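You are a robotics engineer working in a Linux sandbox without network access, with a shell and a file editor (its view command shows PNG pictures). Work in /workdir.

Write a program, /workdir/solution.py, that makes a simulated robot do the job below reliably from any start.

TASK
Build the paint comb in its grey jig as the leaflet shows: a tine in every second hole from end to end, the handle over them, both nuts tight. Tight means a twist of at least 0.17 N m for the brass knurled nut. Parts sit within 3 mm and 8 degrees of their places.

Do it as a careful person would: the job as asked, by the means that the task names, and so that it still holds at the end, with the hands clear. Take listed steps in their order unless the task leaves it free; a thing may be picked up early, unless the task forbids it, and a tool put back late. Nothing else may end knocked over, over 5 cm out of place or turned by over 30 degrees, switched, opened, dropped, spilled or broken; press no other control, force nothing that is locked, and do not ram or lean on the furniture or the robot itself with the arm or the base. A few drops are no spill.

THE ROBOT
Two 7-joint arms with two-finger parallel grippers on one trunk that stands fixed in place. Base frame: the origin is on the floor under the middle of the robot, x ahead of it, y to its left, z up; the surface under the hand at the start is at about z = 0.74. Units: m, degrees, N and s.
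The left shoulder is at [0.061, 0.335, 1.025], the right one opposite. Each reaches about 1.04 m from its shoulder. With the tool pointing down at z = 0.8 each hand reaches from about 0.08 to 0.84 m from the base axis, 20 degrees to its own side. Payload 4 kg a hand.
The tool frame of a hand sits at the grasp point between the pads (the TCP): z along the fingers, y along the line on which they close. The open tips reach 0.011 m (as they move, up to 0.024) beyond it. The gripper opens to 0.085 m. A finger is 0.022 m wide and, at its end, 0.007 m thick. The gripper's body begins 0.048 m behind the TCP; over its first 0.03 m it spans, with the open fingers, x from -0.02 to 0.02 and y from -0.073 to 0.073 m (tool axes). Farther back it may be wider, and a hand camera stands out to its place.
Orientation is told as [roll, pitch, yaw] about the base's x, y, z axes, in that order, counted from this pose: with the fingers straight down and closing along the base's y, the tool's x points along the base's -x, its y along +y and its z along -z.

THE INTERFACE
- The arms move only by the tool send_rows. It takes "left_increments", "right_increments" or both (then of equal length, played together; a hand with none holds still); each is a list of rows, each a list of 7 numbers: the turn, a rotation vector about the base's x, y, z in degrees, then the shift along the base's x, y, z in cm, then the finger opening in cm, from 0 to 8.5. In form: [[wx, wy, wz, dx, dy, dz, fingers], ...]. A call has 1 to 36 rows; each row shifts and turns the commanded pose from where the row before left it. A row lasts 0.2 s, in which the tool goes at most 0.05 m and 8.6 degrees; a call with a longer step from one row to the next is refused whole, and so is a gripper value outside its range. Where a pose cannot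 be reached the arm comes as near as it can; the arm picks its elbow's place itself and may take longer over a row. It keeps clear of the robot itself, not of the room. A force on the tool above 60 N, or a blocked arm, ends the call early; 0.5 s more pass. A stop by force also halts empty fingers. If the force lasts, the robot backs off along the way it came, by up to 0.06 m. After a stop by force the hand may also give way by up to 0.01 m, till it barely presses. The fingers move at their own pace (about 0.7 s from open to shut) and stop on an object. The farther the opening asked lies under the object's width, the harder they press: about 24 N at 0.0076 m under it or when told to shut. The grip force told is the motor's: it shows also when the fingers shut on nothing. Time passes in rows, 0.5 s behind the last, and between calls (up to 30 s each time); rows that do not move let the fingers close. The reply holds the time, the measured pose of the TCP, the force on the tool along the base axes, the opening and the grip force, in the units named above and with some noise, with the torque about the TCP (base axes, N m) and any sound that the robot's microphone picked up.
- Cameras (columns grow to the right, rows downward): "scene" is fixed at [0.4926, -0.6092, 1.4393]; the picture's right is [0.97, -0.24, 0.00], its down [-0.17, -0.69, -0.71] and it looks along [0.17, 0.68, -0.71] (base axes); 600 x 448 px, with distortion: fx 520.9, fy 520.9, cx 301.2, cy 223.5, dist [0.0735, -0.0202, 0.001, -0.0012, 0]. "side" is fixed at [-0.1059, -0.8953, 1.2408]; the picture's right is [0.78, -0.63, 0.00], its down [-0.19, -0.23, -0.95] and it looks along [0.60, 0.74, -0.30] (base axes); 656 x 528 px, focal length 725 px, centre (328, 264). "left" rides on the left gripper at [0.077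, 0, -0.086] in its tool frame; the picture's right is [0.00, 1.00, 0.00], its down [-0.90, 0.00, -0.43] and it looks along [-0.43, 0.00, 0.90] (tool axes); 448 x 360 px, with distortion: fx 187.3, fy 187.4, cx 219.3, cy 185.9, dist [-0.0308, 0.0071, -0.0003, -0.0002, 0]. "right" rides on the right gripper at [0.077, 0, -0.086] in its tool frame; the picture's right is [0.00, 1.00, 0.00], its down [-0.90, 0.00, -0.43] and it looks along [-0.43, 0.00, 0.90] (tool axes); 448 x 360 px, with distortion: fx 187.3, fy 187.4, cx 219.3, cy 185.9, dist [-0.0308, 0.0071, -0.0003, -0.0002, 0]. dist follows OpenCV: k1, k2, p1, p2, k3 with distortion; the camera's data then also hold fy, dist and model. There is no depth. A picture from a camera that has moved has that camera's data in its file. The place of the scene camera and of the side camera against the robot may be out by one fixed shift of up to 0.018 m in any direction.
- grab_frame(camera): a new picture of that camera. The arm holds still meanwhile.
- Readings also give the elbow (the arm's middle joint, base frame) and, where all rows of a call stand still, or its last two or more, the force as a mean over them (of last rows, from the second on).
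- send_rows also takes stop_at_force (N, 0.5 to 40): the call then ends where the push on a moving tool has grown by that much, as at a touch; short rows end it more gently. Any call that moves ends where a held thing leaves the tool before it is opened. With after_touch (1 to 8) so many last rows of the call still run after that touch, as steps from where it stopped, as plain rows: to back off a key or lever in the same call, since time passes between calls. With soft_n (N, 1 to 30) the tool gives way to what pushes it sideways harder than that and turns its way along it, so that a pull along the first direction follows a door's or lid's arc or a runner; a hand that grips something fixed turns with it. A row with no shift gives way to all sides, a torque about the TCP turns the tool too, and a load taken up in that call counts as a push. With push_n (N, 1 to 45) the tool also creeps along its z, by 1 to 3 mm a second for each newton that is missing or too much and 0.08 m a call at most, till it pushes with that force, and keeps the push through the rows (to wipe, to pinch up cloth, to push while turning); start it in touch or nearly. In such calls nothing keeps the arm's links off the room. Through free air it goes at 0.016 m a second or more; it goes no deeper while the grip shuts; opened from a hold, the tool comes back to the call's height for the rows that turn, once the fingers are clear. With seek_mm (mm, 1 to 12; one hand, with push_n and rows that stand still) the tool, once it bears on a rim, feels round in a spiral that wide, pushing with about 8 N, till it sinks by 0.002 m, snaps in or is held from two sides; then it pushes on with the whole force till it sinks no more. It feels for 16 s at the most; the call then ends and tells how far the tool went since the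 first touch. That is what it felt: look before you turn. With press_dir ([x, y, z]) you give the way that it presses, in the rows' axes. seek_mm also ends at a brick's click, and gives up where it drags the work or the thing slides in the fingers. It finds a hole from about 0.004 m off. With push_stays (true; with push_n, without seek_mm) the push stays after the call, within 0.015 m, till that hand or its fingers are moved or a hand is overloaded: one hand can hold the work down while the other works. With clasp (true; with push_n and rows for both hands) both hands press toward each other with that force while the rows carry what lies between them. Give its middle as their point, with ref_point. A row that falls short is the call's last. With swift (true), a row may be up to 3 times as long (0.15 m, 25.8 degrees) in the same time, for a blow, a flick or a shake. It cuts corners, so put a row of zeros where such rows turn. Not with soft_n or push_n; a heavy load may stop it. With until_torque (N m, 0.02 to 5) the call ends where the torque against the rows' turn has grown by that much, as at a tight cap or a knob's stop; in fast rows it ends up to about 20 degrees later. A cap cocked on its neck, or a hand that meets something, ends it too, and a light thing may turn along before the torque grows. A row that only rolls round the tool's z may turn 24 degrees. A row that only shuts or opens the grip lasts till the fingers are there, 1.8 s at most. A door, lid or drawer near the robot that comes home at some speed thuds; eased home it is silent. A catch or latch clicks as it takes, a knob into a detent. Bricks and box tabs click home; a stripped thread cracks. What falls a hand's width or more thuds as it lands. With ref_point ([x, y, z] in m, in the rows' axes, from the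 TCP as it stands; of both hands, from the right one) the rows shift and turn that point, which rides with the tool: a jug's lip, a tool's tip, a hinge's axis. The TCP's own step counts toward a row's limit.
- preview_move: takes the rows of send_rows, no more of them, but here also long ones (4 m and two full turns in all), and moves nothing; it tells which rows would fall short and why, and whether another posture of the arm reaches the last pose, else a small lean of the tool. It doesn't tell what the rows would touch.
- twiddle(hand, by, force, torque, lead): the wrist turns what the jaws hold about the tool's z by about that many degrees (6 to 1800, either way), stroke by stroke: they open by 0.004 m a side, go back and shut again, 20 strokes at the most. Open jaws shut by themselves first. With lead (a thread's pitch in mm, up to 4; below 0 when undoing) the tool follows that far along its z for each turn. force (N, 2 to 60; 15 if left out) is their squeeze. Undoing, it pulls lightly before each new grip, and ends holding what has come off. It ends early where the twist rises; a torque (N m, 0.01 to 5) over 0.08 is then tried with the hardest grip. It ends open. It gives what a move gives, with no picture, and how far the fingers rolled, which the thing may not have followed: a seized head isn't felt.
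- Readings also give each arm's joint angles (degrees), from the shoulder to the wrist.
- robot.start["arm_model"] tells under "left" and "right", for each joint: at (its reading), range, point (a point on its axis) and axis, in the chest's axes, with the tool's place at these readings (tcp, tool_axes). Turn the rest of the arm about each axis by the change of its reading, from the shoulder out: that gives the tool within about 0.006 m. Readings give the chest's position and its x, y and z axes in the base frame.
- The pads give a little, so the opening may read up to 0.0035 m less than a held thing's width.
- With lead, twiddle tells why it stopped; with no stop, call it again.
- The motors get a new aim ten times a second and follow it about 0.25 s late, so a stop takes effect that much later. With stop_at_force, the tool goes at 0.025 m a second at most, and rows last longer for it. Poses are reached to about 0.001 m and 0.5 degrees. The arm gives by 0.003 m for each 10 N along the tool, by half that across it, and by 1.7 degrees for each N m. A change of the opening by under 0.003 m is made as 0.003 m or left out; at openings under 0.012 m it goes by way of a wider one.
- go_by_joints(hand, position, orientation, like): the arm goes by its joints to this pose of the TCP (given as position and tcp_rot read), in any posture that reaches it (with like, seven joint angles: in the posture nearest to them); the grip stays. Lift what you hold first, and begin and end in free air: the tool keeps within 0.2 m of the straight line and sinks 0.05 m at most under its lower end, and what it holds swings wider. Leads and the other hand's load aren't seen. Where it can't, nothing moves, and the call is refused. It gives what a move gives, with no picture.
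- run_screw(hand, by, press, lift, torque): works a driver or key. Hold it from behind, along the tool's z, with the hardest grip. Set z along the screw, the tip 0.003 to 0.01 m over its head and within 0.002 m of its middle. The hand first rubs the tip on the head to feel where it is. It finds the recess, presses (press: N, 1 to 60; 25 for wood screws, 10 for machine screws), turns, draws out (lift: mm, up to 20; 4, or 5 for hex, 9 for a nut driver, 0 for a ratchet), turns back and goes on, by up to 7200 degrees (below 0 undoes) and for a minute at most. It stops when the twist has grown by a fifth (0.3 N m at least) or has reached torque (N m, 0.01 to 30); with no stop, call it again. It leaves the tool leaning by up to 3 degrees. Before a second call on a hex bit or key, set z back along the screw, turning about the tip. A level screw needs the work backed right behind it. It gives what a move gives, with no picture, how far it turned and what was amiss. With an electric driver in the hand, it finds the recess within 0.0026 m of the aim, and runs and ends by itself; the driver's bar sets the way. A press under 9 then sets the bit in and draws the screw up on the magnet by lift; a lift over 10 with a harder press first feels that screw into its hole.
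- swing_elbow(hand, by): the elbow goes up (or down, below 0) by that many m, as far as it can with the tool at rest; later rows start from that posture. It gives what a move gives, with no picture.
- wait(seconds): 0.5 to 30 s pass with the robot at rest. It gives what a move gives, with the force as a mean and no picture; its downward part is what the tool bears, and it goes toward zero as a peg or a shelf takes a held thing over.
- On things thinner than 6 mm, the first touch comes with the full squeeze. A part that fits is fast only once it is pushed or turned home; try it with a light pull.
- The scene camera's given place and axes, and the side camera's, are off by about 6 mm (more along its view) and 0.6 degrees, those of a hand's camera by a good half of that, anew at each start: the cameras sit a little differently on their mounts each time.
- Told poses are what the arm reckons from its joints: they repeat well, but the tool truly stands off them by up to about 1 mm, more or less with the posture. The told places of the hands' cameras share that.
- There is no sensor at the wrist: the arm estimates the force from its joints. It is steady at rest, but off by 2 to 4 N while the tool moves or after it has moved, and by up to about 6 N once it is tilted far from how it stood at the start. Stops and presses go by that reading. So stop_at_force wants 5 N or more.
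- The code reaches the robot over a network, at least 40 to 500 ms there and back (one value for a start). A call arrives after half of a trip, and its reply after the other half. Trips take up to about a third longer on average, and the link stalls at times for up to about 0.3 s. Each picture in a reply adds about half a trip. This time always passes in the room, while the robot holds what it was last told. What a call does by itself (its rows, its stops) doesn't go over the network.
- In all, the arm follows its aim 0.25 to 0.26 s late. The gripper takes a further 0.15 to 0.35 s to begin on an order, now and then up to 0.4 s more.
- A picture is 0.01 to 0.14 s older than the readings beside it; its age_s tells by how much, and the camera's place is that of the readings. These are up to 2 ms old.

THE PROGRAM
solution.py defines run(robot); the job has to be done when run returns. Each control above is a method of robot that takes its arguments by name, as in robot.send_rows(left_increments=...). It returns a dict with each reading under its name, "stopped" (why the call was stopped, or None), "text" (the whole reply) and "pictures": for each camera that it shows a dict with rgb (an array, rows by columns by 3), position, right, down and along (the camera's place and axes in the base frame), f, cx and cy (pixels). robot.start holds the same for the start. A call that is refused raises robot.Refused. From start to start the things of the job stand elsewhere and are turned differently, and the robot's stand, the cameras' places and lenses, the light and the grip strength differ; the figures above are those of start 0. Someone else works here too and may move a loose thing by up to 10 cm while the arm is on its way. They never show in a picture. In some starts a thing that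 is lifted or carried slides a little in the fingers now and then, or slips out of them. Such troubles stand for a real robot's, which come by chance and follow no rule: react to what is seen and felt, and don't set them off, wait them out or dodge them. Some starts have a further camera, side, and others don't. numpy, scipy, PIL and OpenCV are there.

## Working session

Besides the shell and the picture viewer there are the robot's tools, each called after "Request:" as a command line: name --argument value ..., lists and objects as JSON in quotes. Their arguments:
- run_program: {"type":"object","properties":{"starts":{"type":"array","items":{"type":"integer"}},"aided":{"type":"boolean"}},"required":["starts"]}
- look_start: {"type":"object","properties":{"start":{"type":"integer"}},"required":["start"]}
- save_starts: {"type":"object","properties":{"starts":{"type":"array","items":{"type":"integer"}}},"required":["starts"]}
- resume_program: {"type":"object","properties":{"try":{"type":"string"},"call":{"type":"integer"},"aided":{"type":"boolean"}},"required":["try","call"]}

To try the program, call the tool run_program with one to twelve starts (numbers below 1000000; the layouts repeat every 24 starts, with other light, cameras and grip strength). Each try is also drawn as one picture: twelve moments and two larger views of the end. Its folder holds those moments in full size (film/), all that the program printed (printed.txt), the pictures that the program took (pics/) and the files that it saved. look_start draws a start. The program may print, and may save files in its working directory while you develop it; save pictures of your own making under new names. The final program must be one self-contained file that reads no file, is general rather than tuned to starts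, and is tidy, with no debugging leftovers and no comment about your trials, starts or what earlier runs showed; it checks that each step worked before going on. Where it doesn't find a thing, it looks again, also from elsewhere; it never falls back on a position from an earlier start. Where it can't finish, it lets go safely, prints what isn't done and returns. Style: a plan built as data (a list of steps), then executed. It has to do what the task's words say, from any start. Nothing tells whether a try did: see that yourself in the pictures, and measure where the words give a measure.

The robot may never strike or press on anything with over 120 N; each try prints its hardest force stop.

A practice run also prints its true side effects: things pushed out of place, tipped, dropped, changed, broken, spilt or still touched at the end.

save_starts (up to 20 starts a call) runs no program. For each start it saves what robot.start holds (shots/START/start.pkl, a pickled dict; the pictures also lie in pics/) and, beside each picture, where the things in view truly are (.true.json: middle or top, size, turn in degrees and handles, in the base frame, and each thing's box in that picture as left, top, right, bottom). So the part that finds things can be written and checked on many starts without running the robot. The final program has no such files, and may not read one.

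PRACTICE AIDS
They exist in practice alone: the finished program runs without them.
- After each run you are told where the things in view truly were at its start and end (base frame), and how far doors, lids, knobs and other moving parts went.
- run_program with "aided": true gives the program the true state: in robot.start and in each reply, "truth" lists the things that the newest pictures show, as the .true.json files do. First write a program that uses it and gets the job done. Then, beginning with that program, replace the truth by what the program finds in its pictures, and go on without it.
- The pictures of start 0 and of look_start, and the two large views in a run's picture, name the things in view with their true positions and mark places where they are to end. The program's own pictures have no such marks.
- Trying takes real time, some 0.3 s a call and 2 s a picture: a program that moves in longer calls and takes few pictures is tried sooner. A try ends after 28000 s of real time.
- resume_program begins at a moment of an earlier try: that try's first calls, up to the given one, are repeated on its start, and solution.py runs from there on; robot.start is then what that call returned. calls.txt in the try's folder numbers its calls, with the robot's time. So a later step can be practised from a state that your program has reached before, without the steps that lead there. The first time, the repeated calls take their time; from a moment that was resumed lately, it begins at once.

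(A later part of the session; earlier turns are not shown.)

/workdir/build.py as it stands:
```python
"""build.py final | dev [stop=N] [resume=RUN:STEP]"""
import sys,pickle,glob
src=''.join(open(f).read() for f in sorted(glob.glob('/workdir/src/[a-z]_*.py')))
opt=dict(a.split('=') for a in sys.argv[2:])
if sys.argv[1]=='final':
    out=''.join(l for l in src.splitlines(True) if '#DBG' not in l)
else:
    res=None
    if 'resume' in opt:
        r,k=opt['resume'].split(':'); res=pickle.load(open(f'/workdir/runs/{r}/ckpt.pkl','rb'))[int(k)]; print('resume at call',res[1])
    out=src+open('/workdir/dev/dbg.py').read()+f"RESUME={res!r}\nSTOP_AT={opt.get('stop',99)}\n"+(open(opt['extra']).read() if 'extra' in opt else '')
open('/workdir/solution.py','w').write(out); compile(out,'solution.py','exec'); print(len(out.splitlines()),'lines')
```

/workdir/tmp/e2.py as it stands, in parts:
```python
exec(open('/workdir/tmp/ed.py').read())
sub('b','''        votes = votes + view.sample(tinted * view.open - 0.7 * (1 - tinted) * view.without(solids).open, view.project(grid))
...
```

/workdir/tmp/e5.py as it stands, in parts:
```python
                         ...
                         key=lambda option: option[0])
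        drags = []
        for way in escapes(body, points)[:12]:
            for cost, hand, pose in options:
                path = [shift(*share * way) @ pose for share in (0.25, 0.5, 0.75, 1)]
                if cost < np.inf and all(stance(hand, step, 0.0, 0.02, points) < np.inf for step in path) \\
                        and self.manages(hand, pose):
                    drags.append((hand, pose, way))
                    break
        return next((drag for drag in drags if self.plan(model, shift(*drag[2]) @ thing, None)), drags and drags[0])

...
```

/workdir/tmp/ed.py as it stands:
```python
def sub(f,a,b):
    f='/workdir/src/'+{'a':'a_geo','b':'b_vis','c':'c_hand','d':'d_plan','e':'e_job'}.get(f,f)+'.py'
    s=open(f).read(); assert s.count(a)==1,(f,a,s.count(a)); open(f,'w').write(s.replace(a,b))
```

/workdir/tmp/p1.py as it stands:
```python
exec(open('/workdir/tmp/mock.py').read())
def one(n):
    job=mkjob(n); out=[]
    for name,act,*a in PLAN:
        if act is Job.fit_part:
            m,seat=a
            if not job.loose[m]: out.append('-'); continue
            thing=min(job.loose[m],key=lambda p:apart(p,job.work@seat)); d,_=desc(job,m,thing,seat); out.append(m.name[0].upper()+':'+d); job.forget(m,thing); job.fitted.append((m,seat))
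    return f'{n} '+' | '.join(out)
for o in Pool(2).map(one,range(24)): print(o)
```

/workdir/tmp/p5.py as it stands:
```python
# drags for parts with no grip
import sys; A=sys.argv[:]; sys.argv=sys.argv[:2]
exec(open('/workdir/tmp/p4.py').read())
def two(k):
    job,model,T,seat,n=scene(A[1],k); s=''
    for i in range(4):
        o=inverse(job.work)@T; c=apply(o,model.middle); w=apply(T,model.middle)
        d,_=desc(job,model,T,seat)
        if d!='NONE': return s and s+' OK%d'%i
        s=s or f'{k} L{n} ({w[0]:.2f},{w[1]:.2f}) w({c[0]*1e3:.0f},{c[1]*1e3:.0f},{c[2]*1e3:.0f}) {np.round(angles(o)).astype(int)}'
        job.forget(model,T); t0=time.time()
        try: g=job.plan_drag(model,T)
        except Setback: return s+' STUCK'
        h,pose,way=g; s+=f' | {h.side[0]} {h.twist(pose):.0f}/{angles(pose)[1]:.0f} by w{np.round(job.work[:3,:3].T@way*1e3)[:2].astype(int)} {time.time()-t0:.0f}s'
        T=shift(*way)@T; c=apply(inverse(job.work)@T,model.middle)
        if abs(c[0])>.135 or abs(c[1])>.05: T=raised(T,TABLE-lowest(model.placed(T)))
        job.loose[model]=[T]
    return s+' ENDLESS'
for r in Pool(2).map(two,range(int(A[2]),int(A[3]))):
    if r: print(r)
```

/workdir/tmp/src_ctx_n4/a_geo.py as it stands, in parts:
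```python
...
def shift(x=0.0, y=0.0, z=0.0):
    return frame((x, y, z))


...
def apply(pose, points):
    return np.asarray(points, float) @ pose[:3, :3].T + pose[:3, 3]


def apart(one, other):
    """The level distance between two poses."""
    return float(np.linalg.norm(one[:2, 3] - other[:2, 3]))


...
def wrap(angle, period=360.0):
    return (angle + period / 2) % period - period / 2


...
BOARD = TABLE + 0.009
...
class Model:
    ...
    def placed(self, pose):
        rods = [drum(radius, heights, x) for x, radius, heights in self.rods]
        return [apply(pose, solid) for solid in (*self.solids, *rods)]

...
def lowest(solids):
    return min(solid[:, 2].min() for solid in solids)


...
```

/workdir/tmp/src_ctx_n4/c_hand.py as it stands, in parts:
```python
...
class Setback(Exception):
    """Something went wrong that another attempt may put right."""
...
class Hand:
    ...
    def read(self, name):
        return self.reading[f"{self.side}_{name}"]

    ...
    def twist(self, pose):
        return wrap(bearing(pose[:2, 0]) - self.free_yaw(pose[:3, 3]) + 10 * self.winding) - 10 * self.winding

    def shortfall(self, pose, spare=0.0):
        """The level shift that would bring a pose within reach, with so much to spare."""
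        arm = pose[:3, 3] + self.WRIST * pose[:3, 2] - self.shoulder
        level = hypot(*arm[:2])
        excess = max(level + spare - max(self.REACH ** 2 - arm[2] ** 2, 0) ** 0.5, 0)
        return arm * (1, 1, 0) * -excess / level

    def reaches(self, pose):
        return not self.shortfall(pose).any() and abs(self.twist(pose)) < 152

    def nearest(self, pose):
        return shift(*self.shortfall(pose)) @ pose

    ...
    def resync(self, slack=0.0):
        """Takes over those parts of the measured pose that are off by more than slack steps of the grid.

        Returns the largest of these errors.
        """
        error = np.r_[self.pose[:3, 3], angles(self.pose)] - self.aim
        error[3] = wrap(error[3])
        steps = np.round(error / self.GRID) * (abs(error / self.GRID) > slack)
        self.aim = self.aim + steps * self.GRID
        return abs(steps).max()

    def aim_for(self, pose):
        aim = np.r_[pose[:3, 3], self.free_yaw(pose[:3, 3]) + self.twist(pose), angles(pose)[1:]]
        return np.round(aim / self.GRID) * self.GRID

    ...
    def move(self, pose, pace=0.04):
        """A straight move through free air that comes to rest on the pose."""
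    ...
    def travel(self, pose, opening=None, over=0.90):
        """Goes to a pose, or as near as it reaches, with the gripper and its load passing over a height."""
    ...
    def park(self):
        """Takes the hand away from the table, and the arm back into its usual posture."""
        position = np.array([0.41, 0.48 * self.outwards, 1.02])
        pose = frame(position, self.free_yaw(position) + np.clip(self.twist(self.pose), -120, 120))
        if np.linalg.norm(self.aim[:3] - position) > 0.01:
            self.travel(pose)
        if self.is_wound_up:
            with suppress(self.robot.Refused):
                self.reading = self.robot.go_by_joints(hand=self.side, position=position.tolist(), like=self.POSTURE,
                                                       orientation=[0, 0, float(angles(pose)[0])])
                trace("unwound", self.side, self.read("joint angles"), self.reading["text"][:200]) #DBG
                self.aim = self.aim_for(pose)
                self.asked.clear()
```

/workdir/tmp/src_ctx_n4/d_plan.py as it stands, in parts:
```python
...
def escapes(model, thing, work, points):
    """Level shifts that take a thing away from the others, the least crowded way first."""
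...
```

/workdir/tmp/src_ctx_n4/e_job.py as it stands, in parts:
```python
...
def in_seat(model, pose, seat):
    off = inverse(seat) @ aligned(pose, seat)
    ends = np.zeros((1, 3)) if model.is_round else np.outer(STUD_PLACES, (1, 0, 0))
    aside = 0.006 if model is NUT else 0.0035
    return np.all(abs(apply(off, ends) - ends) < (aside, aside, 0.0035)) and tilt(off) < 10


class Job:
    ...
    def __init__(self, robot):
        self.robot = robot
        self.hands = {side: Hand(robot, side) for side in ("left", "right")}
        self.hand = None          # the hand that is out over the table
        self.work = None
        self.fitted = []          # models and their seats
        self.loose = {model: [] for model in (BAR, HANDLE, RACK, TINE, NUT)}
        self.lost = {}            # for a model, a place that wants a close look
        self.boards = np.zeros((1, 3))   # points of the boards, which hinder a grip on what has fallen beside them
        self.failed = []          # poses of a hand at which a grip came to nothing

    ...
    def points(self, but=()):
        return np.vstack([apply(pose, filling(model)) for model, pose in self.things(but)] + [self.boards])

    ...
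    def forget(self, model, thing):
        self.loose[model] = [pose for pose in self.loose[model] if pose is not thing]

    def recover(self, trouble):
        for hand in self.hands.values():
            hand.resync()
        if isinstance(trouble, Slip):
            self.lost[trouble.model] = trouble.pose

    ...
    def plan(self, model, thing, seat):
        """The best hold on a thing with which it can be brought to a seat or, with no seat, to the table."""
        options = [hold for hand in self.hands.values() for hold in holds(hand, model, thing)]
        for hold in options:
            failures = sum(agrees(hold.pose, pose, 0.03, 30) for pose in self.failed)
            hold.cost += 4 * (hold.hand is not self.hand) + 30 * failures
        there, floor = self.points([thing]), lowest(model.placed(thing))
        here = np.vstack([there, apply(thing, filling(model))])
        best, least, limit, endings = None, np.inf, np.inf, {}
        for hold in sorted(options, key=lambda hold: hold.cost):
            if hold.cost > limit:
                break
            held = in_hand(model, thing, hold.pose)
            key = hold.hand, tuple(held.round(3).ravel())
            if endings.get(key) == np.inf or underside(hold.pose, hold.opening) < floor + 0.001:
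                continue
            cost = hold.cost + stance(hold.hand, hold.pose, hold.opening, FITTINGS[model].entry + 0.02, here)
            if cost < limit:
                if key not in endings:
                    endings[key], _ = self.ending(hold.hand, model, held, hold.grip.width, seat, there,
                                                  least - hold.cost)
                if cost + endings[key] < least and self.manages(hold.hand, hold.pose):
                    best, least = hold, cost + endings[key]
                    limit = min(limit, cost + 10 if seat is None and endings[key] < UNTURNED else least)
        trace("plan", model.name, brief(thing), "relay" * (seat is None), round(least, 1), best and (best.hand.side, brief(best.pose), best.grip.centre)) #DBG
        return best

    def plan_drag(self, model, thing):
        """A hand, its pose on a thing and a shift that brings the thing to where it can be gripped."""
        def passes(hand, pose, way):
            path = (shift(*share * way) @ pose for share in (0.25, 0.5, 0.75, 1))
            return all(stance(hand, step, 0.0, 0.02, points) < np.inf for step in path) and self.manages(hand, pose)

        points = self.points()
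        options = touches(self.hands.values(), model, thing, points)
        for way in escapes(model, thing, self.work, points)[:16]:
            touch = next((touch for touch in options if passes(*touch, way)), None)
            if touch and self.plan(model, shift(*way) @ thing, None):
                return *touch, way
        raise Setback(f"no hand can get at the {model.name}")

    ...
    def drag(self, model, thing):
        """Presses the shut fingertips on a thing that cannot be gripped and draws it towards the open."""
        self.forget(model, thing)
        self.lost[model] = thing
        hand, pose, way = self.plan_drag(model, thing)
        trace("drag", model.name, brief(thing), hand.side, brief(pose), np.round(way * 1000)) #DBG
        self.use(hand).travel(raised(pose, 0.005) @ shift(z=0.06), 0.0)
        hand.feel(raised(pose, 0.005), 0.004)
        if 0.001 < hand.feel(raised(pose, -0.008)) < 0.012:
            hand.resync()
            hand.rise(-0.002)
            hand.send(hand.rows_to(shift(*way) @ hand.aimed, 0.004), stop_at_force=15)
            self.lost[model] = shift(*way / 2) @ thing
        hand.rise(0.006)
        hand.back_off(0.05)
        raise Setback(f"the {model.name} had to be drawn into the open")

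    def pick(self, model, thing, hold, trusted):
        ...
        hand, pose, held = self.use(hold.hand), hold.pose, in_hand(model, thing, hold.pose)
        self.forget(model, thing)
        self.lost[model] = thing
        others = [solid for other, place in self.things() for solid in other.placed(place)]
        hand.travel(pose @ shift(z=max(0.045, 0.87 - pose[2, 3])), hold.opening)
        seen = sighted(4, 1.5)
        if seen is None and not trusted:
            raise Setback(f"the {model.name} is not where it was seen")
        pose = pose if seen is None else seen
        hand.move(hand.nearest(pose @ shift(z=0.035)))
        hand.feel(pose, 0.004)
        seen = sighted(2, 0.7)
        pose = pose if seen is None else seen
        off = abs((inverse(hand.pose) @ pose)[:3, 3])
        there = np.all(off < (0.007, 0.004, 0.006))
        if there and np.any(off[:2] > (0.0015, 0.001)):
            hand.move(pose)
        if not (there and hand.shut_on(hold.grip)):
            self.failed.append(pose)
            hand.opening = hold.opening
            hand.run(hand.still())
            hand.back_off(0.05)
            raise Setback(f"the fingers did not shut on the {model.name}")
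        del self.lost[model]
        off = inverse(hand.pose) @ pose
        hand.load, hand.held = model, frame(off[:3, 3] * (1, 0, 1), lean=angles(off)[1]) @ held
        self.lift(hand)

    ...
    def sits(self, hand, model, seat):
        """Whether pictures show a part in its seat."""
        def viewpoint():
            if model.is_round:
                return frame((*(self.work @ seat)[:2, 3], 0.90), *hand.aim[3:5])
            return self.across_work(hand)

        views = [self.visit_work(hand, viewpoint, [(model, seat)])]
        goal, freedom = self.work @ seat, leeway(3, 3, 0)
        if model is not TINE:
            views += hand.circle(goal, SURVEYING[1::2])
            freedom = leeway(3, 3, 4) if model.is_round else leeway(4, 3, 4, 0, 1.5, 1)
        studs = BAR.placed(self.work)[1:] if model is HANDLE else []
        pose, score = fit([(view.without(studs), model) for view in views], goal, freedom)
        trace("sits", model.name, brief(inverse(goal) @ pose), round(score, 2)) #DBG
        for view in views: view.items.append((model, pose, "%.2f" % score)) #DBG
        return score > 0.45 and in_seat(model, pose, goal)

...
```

```bash
cd /workdir; cat > tmp/e1.py <<'E'
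exec(open('/workdir/tmp/ed.py').read())
sub('c','''        error[3] = wrap(error[3])
        steps''','''        error[3] = wrap(error[3])
        if abs(error[3]) > 20:              # a turn was cut short, perhaps by more than half a round
            error[3] = self.aim_for(self.pose)[3] - self.aim[3]
        steps''')
sub('c','''    def reaches(self, pose):
        return not self.shortfall(pose).any() and abs(self.twist(pose)) < 152
''','''    def is_cramped(self, pose):
        """Whether the wrist is too near the trunk or a shoulder, at a pose or as the hand backs off from it."""
        wrists = apply(pose, [(0, 0, self.WRIST), (0, 0, self.WRIST + 0.1)])
        return wrists[:, 0].min() < 0.15 or np.linalg.norm(abs(wrists) - abs(self.shoulder), axis=1).min() < 0.26

    def reaches(self, pose):
        return not self.shortfall(pose).any() and abs(self.twist(pose)) < 152 and not self.is_cramped(pose)
''')
sub('c','''        if np.linalg.norm(self.aim[:3] - position) > 0.01:
            self.travel(pose)
        if self.is_wound_up:
            with suppress(self.robot.Refused):''','''        if apart(self.pose, pose) > 0.01:
            self.travel(pose)
        if apart(self.pose, pose) > 0.05:   # the arm is caught near the trunk, so it first moves away from that
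            self.travel(shift(0.15, 0.05 * self.outwards, 0.02) @ self.aimed)
            self.travel(pose)
        if self.is_wound_up or apart(self.pose, pose) > 0.05:
            with suppress(self.robot.Refused):''')
sub('c','''                self.asked.clear()
''','''                self.asked.clear()
        if apart(self.pose, pose) > 0.05:
            raise Setback(f"the {self.side} arm did not get out of the way")
''')
sub('e','''        self.failed = []          # poses of a hand at which a grip came to nothing''',
        '''        self.failed = []          # poses of a hand at which a grip came to nothing, since the last part went in''')
sub('e','''            hold.cost += 4 * (hold.hand is not self.hand) + 30 * failures
        there, floor = self.points([thing]), lowest(model.placed(thing))''','''            hold.cost += 4 * (hold.hand is not self.hand) + (30 * failures if failures < 3 else np.inf)
        there, floor = self.points([thing]), min(lowest(model.placed(thing)), BOARD + 0.003)''')
sub('e','''            if hold.cost > limit:
                break''','''            if hold.cost >= limit:
                break''')
sub('e','''        pose = pose if seen is None else seen
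        hand.move(hand.nearest(pose @ shift(z=0.035)))''','''        pose = pose if seen is None else seen
        self.failed.append(pose)            # till the fingers have shut on the thing
        hand.move(hand.nearest(pose @ shift(z=0.035)))''')
sub('e','''            self.failed.append(pose)
            hand.opening = hold.opening''','''            hand.opening = hold.opening''')
sub('e','''        del self.lost[model]
        off = inverse''','''        del self.lost[model], self.failed[-1]
        off = inverse''')
sub('e','''        return score > 0.45 and in_seat(model, pose, goal)''','''        return score > model.least_score and in_seat(model, pose, goal)''')
sub('e','''                self.forget(model, thing)
                self.fitted.append((model, seat))
                return''','''                self.forget(model, thing)
                self.note_fitted(model, seat)
                return''')
sub('e','''        del self.lost[model]
        self.fitted.append((model, seat))
''','''        del self.lost[model]
        self.note_fitted(model, seat)
''')
sub('e','''    def recover(self, trouble):''','''    def note_fitted(self, model, seat):
        self.fitted.append((model, seat))
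        self.failed.clear()

    def recover(self, trouble):''')
sub('e','''        """A hand, its pose on a thing and a shift that brings the thing to where it can be gripped."""''',
'''        """A hand, its pose on a thing and a shift that brings it to where it can be gripped, or else nearer."""''')
sub('e','''        for way in escapes(model, thing, self.work, points)[:16]:
            touch = next((touch for touch in options if passes(*touch, way)), None)
            if touch and self.plan(model, shift(*way) @ thing, None):
                return *touch, way
''','''        drags = []
        for way in escapes(model, thing, self.work, points)[:16]:
            touch = next((touch for touch in options if passes(*touch, way)), None)
            if touch and self.plan(model, shift(*way) @ thing, None):
                return *touch, way
            drags.append(touch and way[0] < -0.02 and (*touch, way))
        if any(drags[:8]):
            return next(drag for drag in drags if drag)
''')
E
python tmp/e1.py; python build.py dev; python tmp/p1.py > tmp/p1_after.txt; diff <(sed -E 's/ [0-9.]+s//g' tmp/p1_before.txt) <(sed -E 's/ [0-9.]+s//g' tmp/p1_after.txt) | head; (for k in t n h b; do python tmp/p4.py $k 0 60; done) 2>&1
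```

```text
1880 lines
5c5
< 4 B:l[0.   0.   0.01] 5/0/0>-10/0/-50 REST(430.4 95.7 750.9|135.0 0.0 40.0) p5 | T:l 7/-30/0>-76/-30/0 | T:l 9/-20/0>1/-20/0 | T:r 2/-20/0>-3/-20/0 | T:l 12/-15/0>7/-15/0 | T:r 4/-15/0>31/-15/0 | H:l -55/-10/0>-70/-10/0 | N:l -15/-30/0>-3/-30/0 | N:r -20/-10/0>2/-10/0
---
> 4 B:l[0.   0.   0.01] 5/0/0>32/0/-50 REST(455.0 93.9 750.9|180.0 0.0 40.0) p5 | T:l 7/-30/0>-76/-30/0 | T:l 9/-20/0>1/-20/0 | T:r 2/-20/0>-3/-20/0 | T:l 12/-15/0>7/-15/0 | T:r 4/-15/0>31/-15/0 | H:l -55/-10/0>-70/-10/0 | N:l -15/-30/0>-3/-30/0 | N:r -20/-10/0>2/-10/0
t NONE 7 of 60
n NONE 7 of 60
h NONE 13 of 60
b NONE 4 of 60
```

```bash
cd /workdir; cat > tmp/e1.py <<'E'
exec(open('/workdir/tmp/ed.py').read())
sub('c','''        return wrists[:, 0].min() < 0.15 or np.linalg.norm(abs(wrists) - abs(self.shoulder), axis=1).min() < 0.26
''','''        own, other = (np.linalg.norm(wrists - self.shoulder * (1, side, 1), axis=1).min() for side in (1, -1))
        return wrists[:, 0].min() < 0.15 or own < 0.26 or other < 0.20
''')
E
python tmp/e1.py; python build.py dev; python tmp/p1.py > tmp/p1_after.txt; diff <(sed -E 's/ [0-9.]+s//g' tmp/p1_before.txt) <(sed -E 's/ [0-9.]+s//g' tmp/p1_after.txt) | head; (for k in t n h b; do echo $k; python tmp/p5.py $k 0 60; done) 2>&1
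```

```text
1881 lines
t
0 L0 (0.64,-0.02) w(73,8,-35) [67 84  0] STUCK
2 L2 (0.72,0.12) w(32,41,-35) [158  84   0] | l 18/-10 by w[-24  66] 0s OK1
9 L9 (0.70,0.32) w(-68,19,-35) [10 84  0] STUCK
11 L11 (0.70,0.10) w(-0,18,-35) [100  84   0] STUCK
44 L20 (0.74,0.31) w(-108,64,-45) [149  84   0] | l 2/-10 by w[-61  35] 0s OK1
47 L23 (0.77,0.21) w(-61,39,-35) [55 84  0] | l 10/-10 by w[26 31] 0s OK1
55 L7 (0.77,0.10) w(-2,46,-35) [-16  84   0] | l 3/-20 by w[ 0 70] 0s OK1
n
2 L2 (0.69,0.10) w(50,11,-37) [90  0  0] STUCK
7 L7 (0.78,-0.03) w(127,50,-37) [90  0  0] | r 37/-40 by w[24 66] 0s OK1
10 L10 (0.82,0.14) w(146,59,-47) [-3  0  0] | l -0/-20 by w[-9 69] 0s OK1
28 L4 (0.78,-0.02) w(123,48,-37) [90  0  0] | r 37/-40 by w[24 66] 0s OK1
31 L7 (0.76,0.11) w(-9,32,-37) [90  0  0] STUCK
48 L0 (0.66,-0.01) w(62,27,-37) [90  0  0] STUCK
55 L7 (0.76,0.02) w(81,37,-37) [90  0  0] STUCK
h
4 L4 (0.77,0.15) w(-45,42,-29) [  -2    0 -100] STUCK
7 L7 (0.81,0.13) w(-32,82,-39) [  1   0 100] | l -0/-20 by w[-35  20] 0s OK1
8 L8 (0.77,0.15) w(78,-40,-20) [-4  0  0] | l -30/-10 by w[-36 -60] 0s OK1
9 L9 (0.77,0.22) w(35,91,-35) [ 5  0 80] | l -5/-10 by w[39 -7] 0s OK1
11 L11 (0.77,0.16) w(-56,94,-39) [   7    0 -100] | l -1/-10 by w[39 -7] 0s OK1
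23 L23 (0.80,0.23) w(-78,72,-30) [1 0 0] STUCK
38 L14 (0.73,0.19) w(-40,48,-29) [  2   0 100] | l -3/-10 by w[45 54] 0s OK1
39 L15 (0.77,0.19) w(-42,89,-35) [-7  0 80] | l -4/-10 by w[ 35 -20] 1s | l -1/-10 by w[35 20] 0s OK2
42 L18 (0.78,0.11) w(-65,105,-35) [ 2  0 80] | l 2/-20 by w[-61 -35] 1s OK1
48 L0 (0.59,0.01) w(38,-43,-29) [ -5   0 100] | l 31/0 by w[ 24 -66] 1s OK1
50 L2 (0.64,0.17) w(-16,-38,-25) [  0   0 -80] | l 1/0 by w[  0 -70] 1s OK1
52 L4 (0.82,0.14) w(-42,91,-30) [-10   0   0] | l -1/-20 by w[ 35 -20] 1s | l 2/-20 by w[35 20] 0s OK2
59 L11 (0.59,0.05) w(52,-84,-39) [   0    0 -100] | l -2/0 by w[  0 -70] 1s OK1
b
7 L7 (0.81,0.13) w(-32,82,-44) [1 0 0] | l -1/-20 by w[-61 -35] 1s OK1
9 L9 (0.78,0.17) w(78,107,-38) [ -1   0 -90] | l -2/-10 by w[-69 -12] 0s OK1
23 L23 (0.80,0.23) w(-78,72,-44) [1 0 0] STUCK
26 L2 (0.61,0.14) w(9,-71,-44) [1 0 0] | l 6/0 by w[  0 -70] 0s OK1
```

```bash
cd /workdir; python build.py dev extra=dev/droplab.py
```

```text
1927 lines
```

Request:
run_program --starts '[7,21,18,15,1,3,6,8,11,12,13,16]' --aided true

```text
start 7: the program ran to its end; ended at 824 s after 413 calls; force stops 0; side effects: none; picture: runs/050_start7/film.png
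truly, at the start (base frame, m): grey comb jig middle [0.728, 0.1, 0.77], turned -90.0 degrees; drilled comb bar middle [0.73, 0.299, 0.772], turned -6.0 degrees; green-headed tine middle [0.622, -0.146, 0.78], turned -100.0 degrees; green-headed tine middle [0.671, -0.155, 0.78], turned -100.0 degrees; green-headed tine middle [0.72, -0.163, 0.78], turned -100.0 degrees; green-headed tine middle [0.769, -0.172, 0.78], turned -100.0 degrees; green-headed tine middle [0.819, -0.18, 0.78], turned -100.0 degrees; teal comb handle middle [0.677, 0.495, 0.768], turned -29.0 degrees; brass knurled nut middle [0.673, -0.209, 0.754], turned 128.0 degrees; brass knurled nut middle [0.768, -0.231, 0.754], turned -94.0 degrees; comb tine board middle [0.712, -0.208, 0.769], turned -100.0 degrees
truly, at the end (base frame, m): grey comb jig middle [0.728, 0.1, 0.77], turned -90.0 degrees; drilled comb bar middle [0.729, 0.1, 0.815], turned -90.0 degrees; green-headed tine middle [0.729, 0.1, 0.789], turned -104.0 degrees; green-headed tine middle [0.729, 0.17, 0.789], turned -118.0 degrees; green-headed tine middle [0.729, 0.135, 0.789], turned -102.0 degrees; green-headed tine middle [0.728, 0.03, 0.789], turned -16.0 degrees; green-headed tine middle [0.728, 0.065, 0.789], turned -77.0 degrees; teal comb handle middle [0.729, 0.1, 0.83], turned -90.0 degrees; brass knurled nut middle [0.729, 0.194, 0.838], turned 124.0 degrees; brass knurled nut middle [0.728, 0.006, 0.838], turned -99.0 degrees; comb bar board middle [0.727, 0.394, 0.744], turned -89.0 degrees
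put a tine into hole 1: the tine slipped out of the fingers
put a tine into hole 5: the tine slipped out of the fingers
put a tine into hole 7: the tine slipped out of the fingers
put a tine into hole 7: the tine slipped out of the fingers
put a tine into hole 9: the tine slipped out of the fingers
put a tine into hole 9: the tine was laid down for a better grip
put a tine into hole 9: the tine slipped out of the fingers
put a tine into hole 9: the tine was laid down for a better grip
put a tine into hole 9: the tine is not seen in its seat
set the handle over the tines: the handle slipped out of the fingers
set the second nut on its stud: the nut slipped out of the fingers
The comb is built.

start 21: the program ran to its end; ended at 660 s after 357 calls; force stops 0; side effects: none; picture: runs/050_start21/film.png
truly, at the start (base frame, m): grey comb jig middle [0.628, 0.15, 0.77], turned -90.0 degrees; drilled comb bar middle [0.647, 0.327, 0.77], turned -7.0 degrees; green-headed tine middle [0.529, -0.087, 0.78], turned -91.0 degrees; green-headed tine middle [0.579, -0.088, 0.78], turned -91.0 degrees; green-headed tine middle [0.629, -0.089, 0.78], turned -91.0 degrees; green-headed tine middle [0.679, -0.09, 0.78], turned -91.0 degrees; green-headed tine middle [0.729, -0.092, 0.78], turned -91.0 degrees; teal comb handle middle [0.643, 0.574, 0.768], turned -112.0 degrees; brass knurled nut middle [0.582, -0.051, 0.754], turned -94.0 degrees; brass knurled nut middle [0.687, -0.151, 0.754], turned 126.0 degrees; comb bar board middle [0.614, 0.45, 0.744], turned -87.0 degrees; comb tine board middle [0.628, -0.134, 0.769], turned -91.0 degrees
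truly, at the end (base frame, m): grey comb jig middle [0.628, 0.15, 0.77], turned -90.0 degrees; drilled comb bar middle [0.629, 0.149, 0.815], turned -90.0 degrees; green-headed tine middle [0.629, 0.115, 0.789], turned -92.0 degrees; green-headed tine middle [0.629, 0.184, 0.789], turned -73.0 degrees; green-headed tine middle [0.628, 0.22, 0.789], turned -168.0 degrees; green-headed tine middle [0.629, 0.149, 0.789], turned -43.0 degrees; green-headed tine middle [0.629, 0.08, 0.789], turned 54.0 degrees; teal comb handle middle [0.628, 0.149, 0.83], turned 90.0 degrees; brass knurled nut middle [0.628, 0.243, 0.838], turned -22.0 degrees; brass knurled nut middle [0.629, 0.055, 0.838], turned 105.0 degrees; comb bar board middle [0.614, 0.45, 0.744], turned -87.0 degrees
lay the bar in the jig: the bar slipped out of the fingers
lay the bar in the jig: the bar was laid down for a better grip
lay the bar in the jig: the bar was laid down for a better grip
put a tine into hole 5: the tine slipped out of the fingers
put a tine into hole 7: the tine slipped out of the fingers
put a tine into hole 9: the tine slipped out of the fingers
set the handle over the tines: the handle slipped out of the fingers
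set the handle over the tines: the fingers did not shut on the handle
set the second nut on its stud: the nut slipped out of the fingers
The comb is built.

start 18: the program ran to its end; ended at 529 s after 298 calls; force stops 0; side effects: none; picture: runs/050_start18/film.png
truly, at the start (base frame, m): grey comb jig middle [0.678, 0.05, 0.77], turned -90.0 degrees; drilled comb bar middle [0.625, 0.311, 0.772], turned -11.0 degrees; green-headed tine middle [0.572, -0.182, 0.78], turned -91.0 degrees; green-headed tine middle [0.622, -0.183, 0.78], turned -91.0 degrees; green-headed tine middle [0.672, -0.183, 0.78], turned -91.0 degrees; green-headed tine middle [0.722, -0.184, 0.78], turned -91.0 degrees; green-headed tine middle [0.772, -0.184, 0.78], turned -91.0 degrees; teal comb handle middle [0.653, 0.436, 0.771], turned -148.0 degrees; brass knurled nut middle [0.621, -0.273, 0.754], turned -91.0 degrees; brass knurled nut middle [0.716, -0.218, 0.754], turned -91.0 degrees; comb tine board middle [0.671, -0.228, 0.769], turned -91.0 degrees; comb bar board middle [0.661, 0.375, 0.744], turned -96.0 degrees
truly, at the end (base frame, m): grey comb jig middle [0.678, 0.05, 0.77], turned -90.0 degrees; drilled comb bar middle [0.678, 0.05, 0.815], turned -90.0 degrees; green-headed tine middle [0.678, -0.021, 0.789], turned -12.0 degrees; green-headed tine middle [0.678, 0.049, 0.789], turned -77.0 degrees; green-headed tine middle [0.678, 0.12, 0.789], turned -137.0 degrees; green-headed tine middle [0.677, 0.085, 0.789], turned -76.0 degrees; green-headed tine middle [0.678, 0.015, 0.789], turned -75.0 degrees; teal comb handle middle [0.677, 0.049, 0.83], turned 90.0 degrees; brass knurled nut middle [0.678, -0.044, 0.838], turned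 -74.0 degrees; brass knurled nut middle [0.677, 0.144, 0.838], turned -120.0 degrees; comb bar board middle [0.661, 0.375, 0.744], turned -96.0 degrees
lay the bar in the jig: the bar slipped out of the fingers
lay the bar in the jig: the bar was laid down for a better grip
lay the bar in the jig: the bar slipped out of the fingers
put a tine into hole 3: the tine slipped out of the fingers
put a tine into hole 7: the tine slipped out of the fingers
put a tine into hole 7: the tine slipped out of the fingers
set the first nut on its stud: the nut slipped out of the fingers
The comb is built.

start 15: the program ran to its end; ended at 500 s after 263 calls; force stops 0; side effects: none; picture: runs/050_start15/film.png
truly, at the start (base frame, m): grey comb jig middle [0.678, 0.15, 0.77], turned -90.0 degrees; drilled comb bar middle [0.675, 0.554, 0.772], turned -25.0 degrees; green-headed tine middle [0.569, -0.092, 0.78], turned -87.0 degrees; green-headed tine middle [0.619, -0.089, 0.78], turned -87.0 degrees; green-headed tine middle [0.669, -0.087, 0.78], turned -87.0 degrees; green-headed tine middle [0.718, -0.085, 0.78], turned -87.0 degrees; green-headed tine middle [0.768, -0.082, 0.78], turned -87.0 degrees; teal comb handle middle [0.63, 0.394, 0.771], turned 9.0 degrees; brass knurled nut middle [0.623, -0.179, 0.754], turned -87.0 degrees; brass knurled nut middle [0.723, -0.175, 0.754], turned -87.0 degrees; comb tine board middle [0.671, -0.132, 0.769], turned -87.0 degrees; comb bar board middle [0.63, 0.457, 0.744], turned -104.0 degrees
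truly, at the end (base frame, m): grey comb jig middle [0.678, 0.15, 0.77], turned -90.0 degrees; drilled comb bar middle [0.678, 0.15, 0.815], turned -90.0 degrees; green-headed tine middle [0.678, 0.08, 0.789], turned -142.0 degrees; green-headed tine middle [0.678, 0.151, 0.789], turned -108.0 degrees; green-headed tine middle [0.678, 0.221, 0.789], turned -125.0 degrees; green-headed tine middle [0.678, 0.185, 0.789], turned -72.0 degrees; green-headed tine middle [0.678, 0.115, 0.789], turned -93.0 degrees; teal comb handle middle [0.679, 0.15, 0.83], turned -90.0 degrees; brass knurled nut middle [0.678, 0.056, 0.838], turned -162.0 degrees; brass knurled nut middle [0.679, 0.244, 0.838], turned -69.0 degrees; comb bar board middle [0.63, 0.457, 0.744], turned -104.0 degrees
put a tine into hole 1: the tine slipped out of the fingers
put a tine into hole 5: the tine slipped out of the fingers
put a tine into hole 7: the tine slipped out of the fingers
set the first nut on its stud: the nut slipped out of the fingers
set the second nut on its stud: the nut slipped out of the fingers
The comb is built.

start 1: the program ran to its end; ended at 369 s after 216 calls; force stops 0; side effects: none; picture: runs/050_start1/film.png
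truly, at the start (base frame, m): grey comb jig middle [0.678, 0.15, 0.77], turned -90.0 degrees; drilled comb bar middle [0.661, 0.422, 0.772], turned -13.0 degrees; green-headed tine middle [0.572, -0.101, 0.78], turned -89.0 degrees; green-headed tine middle [0.622, -0.1, 0.78], turned -89.0 degrees; green-headed tine middle [0.672, -0.098, 0.78], turned -89.0 degrees; green-headed tine middle [0.722, -0.097, 0.78], turned -89.0 degrees; green-headed tine middle [0.772, -0.096, 0.78], turned -89.0 degrees; teal comb handle middle [0.615, 0.569, 0.771], turned -176.0 degrees; brass knurled nut middle [0.616, -0.17, 0.754], turned -24.0 degrees; brass knurled nut middle [0.709, -0.06, 0.754], turned 59.0 degrees; comb tine board middle [0.673, -0.143, 0.769], turned -89.0 degrees
truly, at the end (base frame, m): grey comb jig middle [0.678, 0.15, 0.77], turned -90.0 degrees; drilled comb bar middle [0.679, 0.15, 0.815], turned -90.0 degrees; green-headed tine middle [0.679, 0.081, 0.789], turned -133.0 degrees; green-headed tine middle [0.678, 0.151, 0.789], turned -74.0 degrees; green-headed tine middle [0.679, 0.221, 0.789], turned 47.0 degrees; green-headed tine middle [0.679, 0.186, 0.789], turned -84.0 degrees; green-headed tine middle [0.679, 0.115, 0.789], turned -71.0 degrees; teal comb handle middle [0.679, 0.15, 0.83], turned 90.0 degrees; brass knurled nut middle [0.678, 0.056, 0.838], turned 19.0 degrees; brass knurled nut middle [0.679, 0.244, 0.838], turned 114.0 degrees; comb bar board middle [0.622, 0.475, 0.744], turned -78.0 degrees
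The comb is built.

start 3: the program ran to its end; ended at 737 s after 445 calls; force stops 0; side effects: none; picture: runs/050_start3/film.png
truly, at the start (base frame, m): grey comb jig middle [0.624, 0.044, 0.77], turned -173.0 degrees; drilled comb bar middle [0.611, 0.322, 0.772], turned 168.0 degrees; green-headed tine middle [0.528, -0.155, 0.78], turned -90.0 degrees; green-headed tine middle [0.578, -0.155, 0.78], turned -90.0 degrees; green-headed tine middle [0.628, -0.155, 0.78], turned -90.0 degrees; green-headed tine middle [0.678, -0.155, 0.78], turned -90.0 degrees; green-headed tine middle [0.728, -0.155, 0.78], turned -90.0 degrees; teal comb handle middle [0.569, 0.486, 0.768], turned 46.0 degrees; brass knurled nut middle [0.578, -0.117, 0.754], turned -90.0 degrees; brass knurled nut middle [0.683, -0.212, 0.754], turned 118.0 degrees; comb tine board middle [0.628, -0.2, 0.769], turned -90.0 degrees; comb bar board middle [0.595, 0.406, 0.744], turned -87.0 degrees
truly, at the end (base frame, m): grey comb jig middle [0.624, 0.044, 0.77], turned -173.0 degrees; drilled comb bar middle [0.625, 0.045, 0.815], turned -173.0 degrees; green-headed tine middle [0.694, 0.052, 0.789], turned 23.0 degrees; green-headed tine middle [0.555, 0.037, 0.789], turned 165.0 degrees; green-headed tine middle [0.59, 0.041, 0.789], turned -55.0 degrees; green-headed tine middle [0.625, 0.045, 0.789], turned -69.0 degrees; green-headed tine middle [0.66, 0.049, 0.789], turned -98.0 degrees; teal comb handle middle [0.624, 0.045, 0.83], turned -173.0 degrees; brass knurled nut middle [0.531, 0.034, 0.838], turned -39.0 degrees; brass knurled nut middle [0.718, 0.056, 0.838], turned 94.0 degrees; comb bar board middle [0.595, 0.406, 0.744], turned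 -87.0 degrees
put a tine into hole 3: the tine slipped out of the fingers
put a tine into hole 5: the tine slipped out of the fingers
put a tine into hole 7: the tine slipped out of the fingers
put a tine into hole 7: the tine slipped out of the fingers
put a tine into hole 9: the tine slipped out of the fingers
put a tine into hole 9: the tine slipped out of the fingers
set the handle over the tines: the handle slipped out of the fingers
set the handle over the tines: the fingers did not shut on the handle
set the handle over the tines: the handle slipped out of the fingers
set the handle over the tines: the handle was laid down for a better grip
The comb is built.

start 6: the program ran to its end; ended at 502 s after 305 calls; force stops 0; side effects: none; picture: runs/050_start6/film.png
truly, at the start (base frame, m): grey comb jig middle [0.629, 0.077, 0.77], turned -148.0 degrees; drilled comb bar middle [0.612, 0.292, 0.772], turned 147.0 degrees; green-headed tine middle [0.528, -0.155, 0.78], turned -90.0 degrees; green-headed tine middle [0.578, -0.155, 0.78], turned -90.0 degrees; green-headed tine middle [0.628, -0.155, 0.78], turned -90.0 degrees; green-headed tine middle [0.678, -0.155, 0.78], turned -90.0 degrees; green-headed tine middle [0.728, -0.155, 0.78], turned -90.0 degrees; teal comb handle middle [0.695, 0.397, 0.768], turned -3.0 degrees; brass knurled nut middle [0.579, -0.108, 0.754], turned -164.0 degrees; brass knurled nut middle [0.678, -0.245, 0.754], turned -90.0 degrees; comb tine board middle [0.628, -0.2, 0.769], turned -90.0 degrees; comb bar board middle [0.605, 0.402, 0.744], turned -93.0 degrees; comb leaflet middle [0.9, 0.093, 0.873], turned -91.0 degrees
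truly, at the end (base frame, m): grey comb jig middle [0.629, 0.077, 0.77], turned -148.0 degrees; drilled comb bar middle [0.63, 0.077, 0.815], turned -148.0 degrees; green-headed tine middle [0.689, 0.114, 0.789], turned 14.0 degrees; green-headed tine middle [0.57, 0.04, 0.789], turned -74.0 degrees; green-headed tine middle [0.6, 0.058, 0.789], turned -73.0 degrees; green-headed tine middle [0.63, 0.077, 0.789], turned -72.0 degrees; green-headed tine middle [0.659, 0.095, 0.789], turned -73.0 degrees; teal comb handle middle [0.629, 0.077, 0.83], turned 32.0 degrees; brass knurled nut middle [0.55, 0.027, 0.838], turned -117.0 degrees; brass knurled nut middle [0.709, 0.127, 0.838], turned -72.0 degrees; comb bar board middle [0.605, 0.402, 0.744], turned -93.0 degrees
lay the bar in the jig: the bar slipped out of the fingers
put a tine into hole 7: the tine slipped out of the fingers
put a tine into hole 7: the tine slipped out of the fingers
put a tine into hole 9: the tine slipped out of the fingers
set the handle over the tines: the handle slipped out of the fingers
set the handle over the tines: the handle slipped out of the fingers
set the second nut on its stud: the nut slipped out of the fingers
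set the second nut on its stud: the nut slipped out of the fingers
The comb is built.

start 8: the program ran to its end; ended at 566 s after 352 calls; force stops 0; side effects: none; picture: runs/050_start8/film.png
truly, at the start (base frame, m): grey comb jig middle [0.684, 0.16, 0.77], turned 21.0 degrees; drilled comb bar middle [0.671, 0.466, 0.772], turned -1.0 degrees; green-headed tine middle [0.575, -0.072, 0.78], turned -93.0 degrees; green-headed tine middle [0.625, -0.075, 0.78], turned -93.0 degrees; green-headed tine middle [0.675, -0.078, 0.78], turned -93.0 degrees; green-headed tine middle [0.725, -0.081, 0.78], turned -93.0 degrees; green-headed tine middle [0.775, -0.084, 0.78], turned -93.0 degrees; teal comb handle middle [0.645, 0.554, 0.771], turned -25.0 degrees; brass knurled nut middle [0.618, -0.146, 0.754], turned -28.0 degrees; brass knurled nut middle [0.729, -0.142, 0.754], turned -115.0 degrees; comb tine board middle [0.672, -0.123, 0.769], turned -93.0 degrees
truly, at the end (base frame, m): grey comb jig middle [0.684, 0.16, 0.77], turned 21.0 degrees; drilled comb bar middle [0.684, 0.161, 0.815], turned 21.0 degrees; green-headed tine middle [0.716, 0.174, 0.789], turned -97.0 degrees; green-headed tine middle [0.619, 0.135, 0.789], turned -27.0 degrees; green-headed tine middle [0.651, 0.148, 0.789], turned -55.0 degrees; green-headed tine middle [0.684, 0.161, 0.789], turned -90.0 degrees; green-headed tine middle [0.749, 0.187, 0.789], turned 92.0 degrees; teal comb handle middle [0.684, 0.16, 0.83], turned 22.0 degrees; brass knurled nut middle [0.596, 0.127, 0.838], turned -9.0 degrees; brass knurled nut middle [0.771, 0.195, 0.838], turned -107.0 degrees; comb bar board middle [0.672, 0.516, 0.744], turned -91.0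 degrees
lay the bar in the jig: the bar slipped out of the fingers
lay the bar in the jig: the bar slipped out of the fingers
lay the bar in the jig: the bar was laid down for a better grip
put a tine into hole 1: the tine slipped out of the fingers
put a tine into hole 3: the tine slipped out of the fingers
put a tine into hole 5: the tine slipped out of the fingers
put a tine into hole 7: the tine slipped out of the fingers
put a tine into hole 7: the tine was laid down for a better grip
put a tine into hole 9: the tine slipped out of the fingers
set the handle over the tines: the handle slipped out of the fingers
set the second nut on its stud: the nut is not seen in its seat
The comb is built.

start 11: the program ran to its end; ended at 236 s after 130 calls; force stops 0; side effects: none; picture: runs/050_start11/film.png
truly, at the start (base frame, m): grey comb jig middle [0.678, 0.1, 0.77], turned -90.0 degrees; drilled comb bar middle [0.678, 0.377, 0.772], turned 1.0 degrees; green-headed tine middle [0.567, -0.179, 0.78], turned -87.0 degrees; green-headed tine middle [0.617, -0.177, 0.78], turned -87.0 degrees; green-headed tine middle [0.667, -0.174, 0.78], turned -87.0 degrees; green-headed tine middle [0.717, -0.171, 0.78], turned -87.0 degrees; green-headed tine middle [0.767, -0.168, 0.78], turned -87.0 degrees; teal comb handle middle [0.629, 0.48, 0.771], turned 3.0 degrees; brass knurled nut middle [0.616, -0.22, 0.754], turned -162.0 degrees; brass knurled nut middle [0.713, -0.109, 0.754], turned 45.0 degrees; comb tine board middle [0.669, -0.219, 0.769], turned -87.0 degrees
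truly, at the end (base frame, m): grey comb jig middle [0.678, 0.1, 0.77], turned -90.0 degrees; drilled comb bar middle [0.678, 0.1, 0.815], turned -90.0 degrees; green-headed tine middle [0.567, -0.179, 0.78], turned -87.0 degrees; green-headed tine middle [0.617, -0.177, 0.78], turned -87.0 degrees; green-headed tine middle [0.667, -0.174, 0.78], turned -87.0 degrees; green-headed tine middle [0.69, 0.05, 0.756], turned 156.0 degrees; green-headed tine middle [0.767, -0.168, 0.78], turned -87.0 degrees; teal comb handle middle [0.629, 0.48, 0.771], turned 3.0 degrees; brass knurled nut middle [0.616, -0.22, 0.754], turned -162.0 degrees; brass knurled nut middle [0.713, -0.109, 0.754], turned 45.0 degrees; comb bar board middle [0.67, 0.394, 0.744], turned -96.0 degrees
lay the bar in the jig: the bar slipped out of the fingers
put a tine into hole 1: the tine slipped out of the fingers
put a tine into hole 1: the tine slipped out of the fingers
put a tine into hole 1: no hand can get at the tine
put a tine into hole 1: no hand can get at the tine
put a tine into hole 1: the tine had to be drawn into the open
put a tine into hole 1: no hand can get at the tine
put a tine into hole 1: no hand can get at the tine
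Not done: put a tine into hole 1; put a tine into hole 3; put a tine into hole 5; put a tine into hole 7; put a tine into hole 9; set the handle over the tines; set the first nut on its stud; set the second nut on its stud

start 12: the program ran to its end; ended at 749 s after 451 calls; force stops 0; side effects: none; picture: runs/050_start12/film.png
truly, at the start (base frame, m): grey comb jig middle [0.628, 0.1, 0.77], turned -90.0 degrees; drilled comb bar middle [0.578, 0.334, 0.772], turned 28.0 degrees; green-headed tine middle [0.528, -0.155, 0.78], turned -90.0 degrees; green-headed tine middle [0.578, -0.155, 0.78], turned -90.0 degrees; green-headed tine middle [0.628, -0.155, 0.78], turned -90.0 degrees; green-headed tine middle [0.678, -0.155, 0.78], turned -90.0 degrees; green-headed tine middle [0.728, -0.155, 0.78], turned -90.0 degrees; teal comb handle middle [0.578, 0.521, 0.768], turned -93.0 degrees; brass knurled nut middle [0.584, -0.118, 0.754], turned 169.0 degrees; brass knurled nut middle [0.672, -0.119, 0.754], turned -174.0 degrees; comb tine board middle [0.628, -0.2, 0.769], turned -90.0 degrees
truly, at the end (base frame, m): grey comb jig middle [0.628, 0.1, 0.77], turned -90.0 degrees; drilled comb bar middle [0.628, 0.101, 0.815], turned -90.0 degrees; green-headed tine middle [0.627, 0.066, 0.789], turned -98.0 degrees; green-headed tine middle [0.627, 0.101, 0.789], turned -76.0 degrees; green-headed tine middle [0.627, 0.17, 0.789], turned -165.0 degrees; green-headed tine middle [0.628, 0.136, 0.789], turned -105.0 degrees; green-headed tine middle [0.627, 0.03, 0.789], turned 43.0 degrees; teal comb handle middle [0.627, 0.101, 0.83], turned 90.0 degrees; brass knurled nut middle [0.628, 0.195, 0.838], turned -120.0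 degrees; brass knurled nut middle [0.627, 0.007, 0.838], turned 129.0 degrees; comb bar board middle [0.624, 0.403, 0.744], turned -86.0 degrees
lay the bar in the jig: the bar slipped out of the fingers
put a tine into hole 1: the tine slipped out of the fingers
put a tine into hole 7: the tine slipped out of the fingers
put a tine into hole 7: the tine was laid down for a better grip
put a tine into hole 7: the tine slipped out of the fingers
put a tine into hole 9: the tine was laid down for a better grip
put a tine into hole 9: the tine slipped out of the fingers
put a tine into hole 9: the tine was laid down for a better grip
put a tine into hole 9: the tine slipped out of the fingers
put a tine into hole 9: the tine is not seen in its seat
set the handle over the tines: the handle slipped out of the fingers
The comb is built.

start 13: the program ran to its end; ended at 1087 s after 644 calls; force stops 0; side effects: none; picture: runs/050_start13/film.png
truly, at the start (base frame, m): grey comb jig middle [0.628, 0.05, 0.77], turned -90.0 degrees; drilled comb bar middle [0.567, 0.324, 0.772], turned 9.0 degrees; green-headed tine middle [0.529, -0.191, 0.78], turned -92.0 degrees; green-headed tine middle [0.579, -0.192, 0.78], turned -92.0 degrees; green-headed tine middle [0.629, -0.194, 0.78], turned -92.0 degrees; green-headed tine middle [0.679, -0.196, 0.78], turned -92.0 degrees; green-headed tine middle [0.729, -0.197, 0.78], turned -92.0 degrees; teal comb handle middle [0.622, 0.434, 0.771], turned -13.0 degrees; brass knurled nut middle [0.576, -0.282, 0.754], turned -92.0 degrees; brass knurled nut middle [0.674, -0.245, 0.754], turned -113.0 degrees; comb tine board middle [0.628, -0.239, 0.769], turned -92.0 degrees
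truly, at the end (base frame, m): grey comb jig middle [0.628, 0.05, 0.77], turned -90.0 degrees; drilled comb bar middle [0.629, 0.05, 0.815], turned -90.0 degrees; green-headed tine middle [0.629, 0.014, 0.789], turned -37.0 degrees; green-headed tine middle [0.628, 0.084, 0.789], turned 126.0 degrees; green-headed tine middle [0.629, 0.12, 0.789], turned -44.0 degrees; green-headed tine middle [0.628, 0.049, 0.789], turned -77.0 degrees; green-headed tine middle [0.628, -0.021, 0.789], turned -16.0 degrees; teal comb handle middle [0.629, 0.049, 0.83], turned -90.0 degrees; brass knurled nut middle [0.629, -0.044, 0.838], turned -90.0 degrees; brass knurled nut middle [0.628, 0.144, 0.838], turned -150.0 degrees; comb bar board middle [0.628, 0.35, 0.744], turned -90.0 degrees; comb tine board middle [0.627, -0.239, 0.769], turned -92.0 degrees
lay the bar in the jig: the bar slipped out of the fingers
lay the bar in the jig: the bar slipped out of the fingers
lay the bar in the jig: the bar slipped out of the fingers
lay the bar in the jig: the bar was laid down for a better grip
lay the bar in the jig: the bar was laid down for a better grip
lay the bar in the jig: the bar was laid down for a better grip
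lay the bar in the jig: the bar slipped out of the fingers
lay the bar in the jig: the bar was laid down for a better grip
lay the bar in the jig: the bar was laid down for a better grip
lay the bar in the jig: the bar was laid down for a better grip
lay the bar in the jig: the bar was laid down for a better grip
put a tine into hole 1: the tine slipped out of the fingers
put a tine into hole 1: the tine slipped out of the fingers
put a tine into hole 3: the tine slipped out of the fingers
put a tine into hole 3: the tine slipped out of the fingers
put a tine into hole 3: the tine was laid down for a better grip
put a tine into hole 5: the tine slipped out of the fingers
put a tine into hole 7: the tine slipped out of the fingers
put a tine into hole 7: the tine slipped out of the fingers
put a tine into hole 9: the tine slipped out of the fingers
set the second nut on its stud: the nut slipped out of the fingers
set the second nut on its stud: the nut was laid down for a better grip
The comb is built.

start 16: the program ran to its end; ended at 602 s after 342 calls; force stops 0; side effects: none; picture: runs/050_start16/film.png
truly, at the start (base frame, m): grey comb jig middle [0.628, 0.15, 0.77], turned -90.0 degrees; drilled comb bar middle [0.568, 0.411, 0.772], turned -164.0 degrees; green-headed tine middle [0.531, -0.15, 0.78], turned -88.0 degrees; green-headed tine middle [0.581, -0.148, 0.78], turned -88.0 degrees; green-headed tine middle [0.631, -0.147, 0.78], turned -88.0 degrees; green-headed tine middle [0.681, -0.145, 0.78], turned -88.0 degrees; green-headed tine middle [0.731, -0.144, 0.78], turned -88.0 degrees; teal comb handle middle [0.595, 0.489, 0.771], turned 3.0 degrees; brass knurled nut middle [0.573, -0.189, 0.754], turned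 85.0 degrees; brass knurled nut middle [0.676, -0.212, 0.754], turned 8.0 degrees; comb tine board middle [0.632, -0.192, 0.769], turned -88.0 degrees; comb bar board middle [0.598, 0.449, 0.744], turned -87.0 degrees; comb leaflet middle [0.877, 0.163, 0.873], turned -92.0 degrees
truly, at the end (base frame, m): grey comb jig middle [0.628, 0.15, 0.77], turned -90.0 degrees; drilled comb bar middle [0.627, 0.15, 0.815], turned 90.0 degrees; green-headed tine middle [0.627, 0.08, 0.789], turned -98.0 degrees; green-headed tine middle [0.627, 0.15, 0.789], turned -73.0 degrees; green-headed tine middle [0.628, 0.22, 0.789], turned -137.0 degrees; green-headed tine middle [0.627, 0.185, 0.789], turned -62.0 degrees; green-headed tine middle [0.627, 0.115, 0.789], turned -91.0 degrees; teal comb handle middle [0.627, 0.15, 0.83], turned -90.0 degrees; brass knurled nut middle [0.627, 0.244, 0.838], turned 159.0 degrees; brass knurled nut middle [0.627, 0.056, 0.838], turned -16.0 degrees; comb bar board middle [0.598, 0.449, 0.744], turned -87.0 degrees
put a tine into hole 7: the tine slipped out of the fingers
set the handle over the tines: the handle slipped out of the fingers
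set the handle over the tines: the handle slipped out of the fingers
set the handle over the tines: the handle had to be drawn into the open
set the handle over the tines: the handle was laid down for a better grip
set the handle over the tines: the handle was laid down for a better grip
set the handle over the tines: the handle slipped out of the fingers
The comb is built.
```

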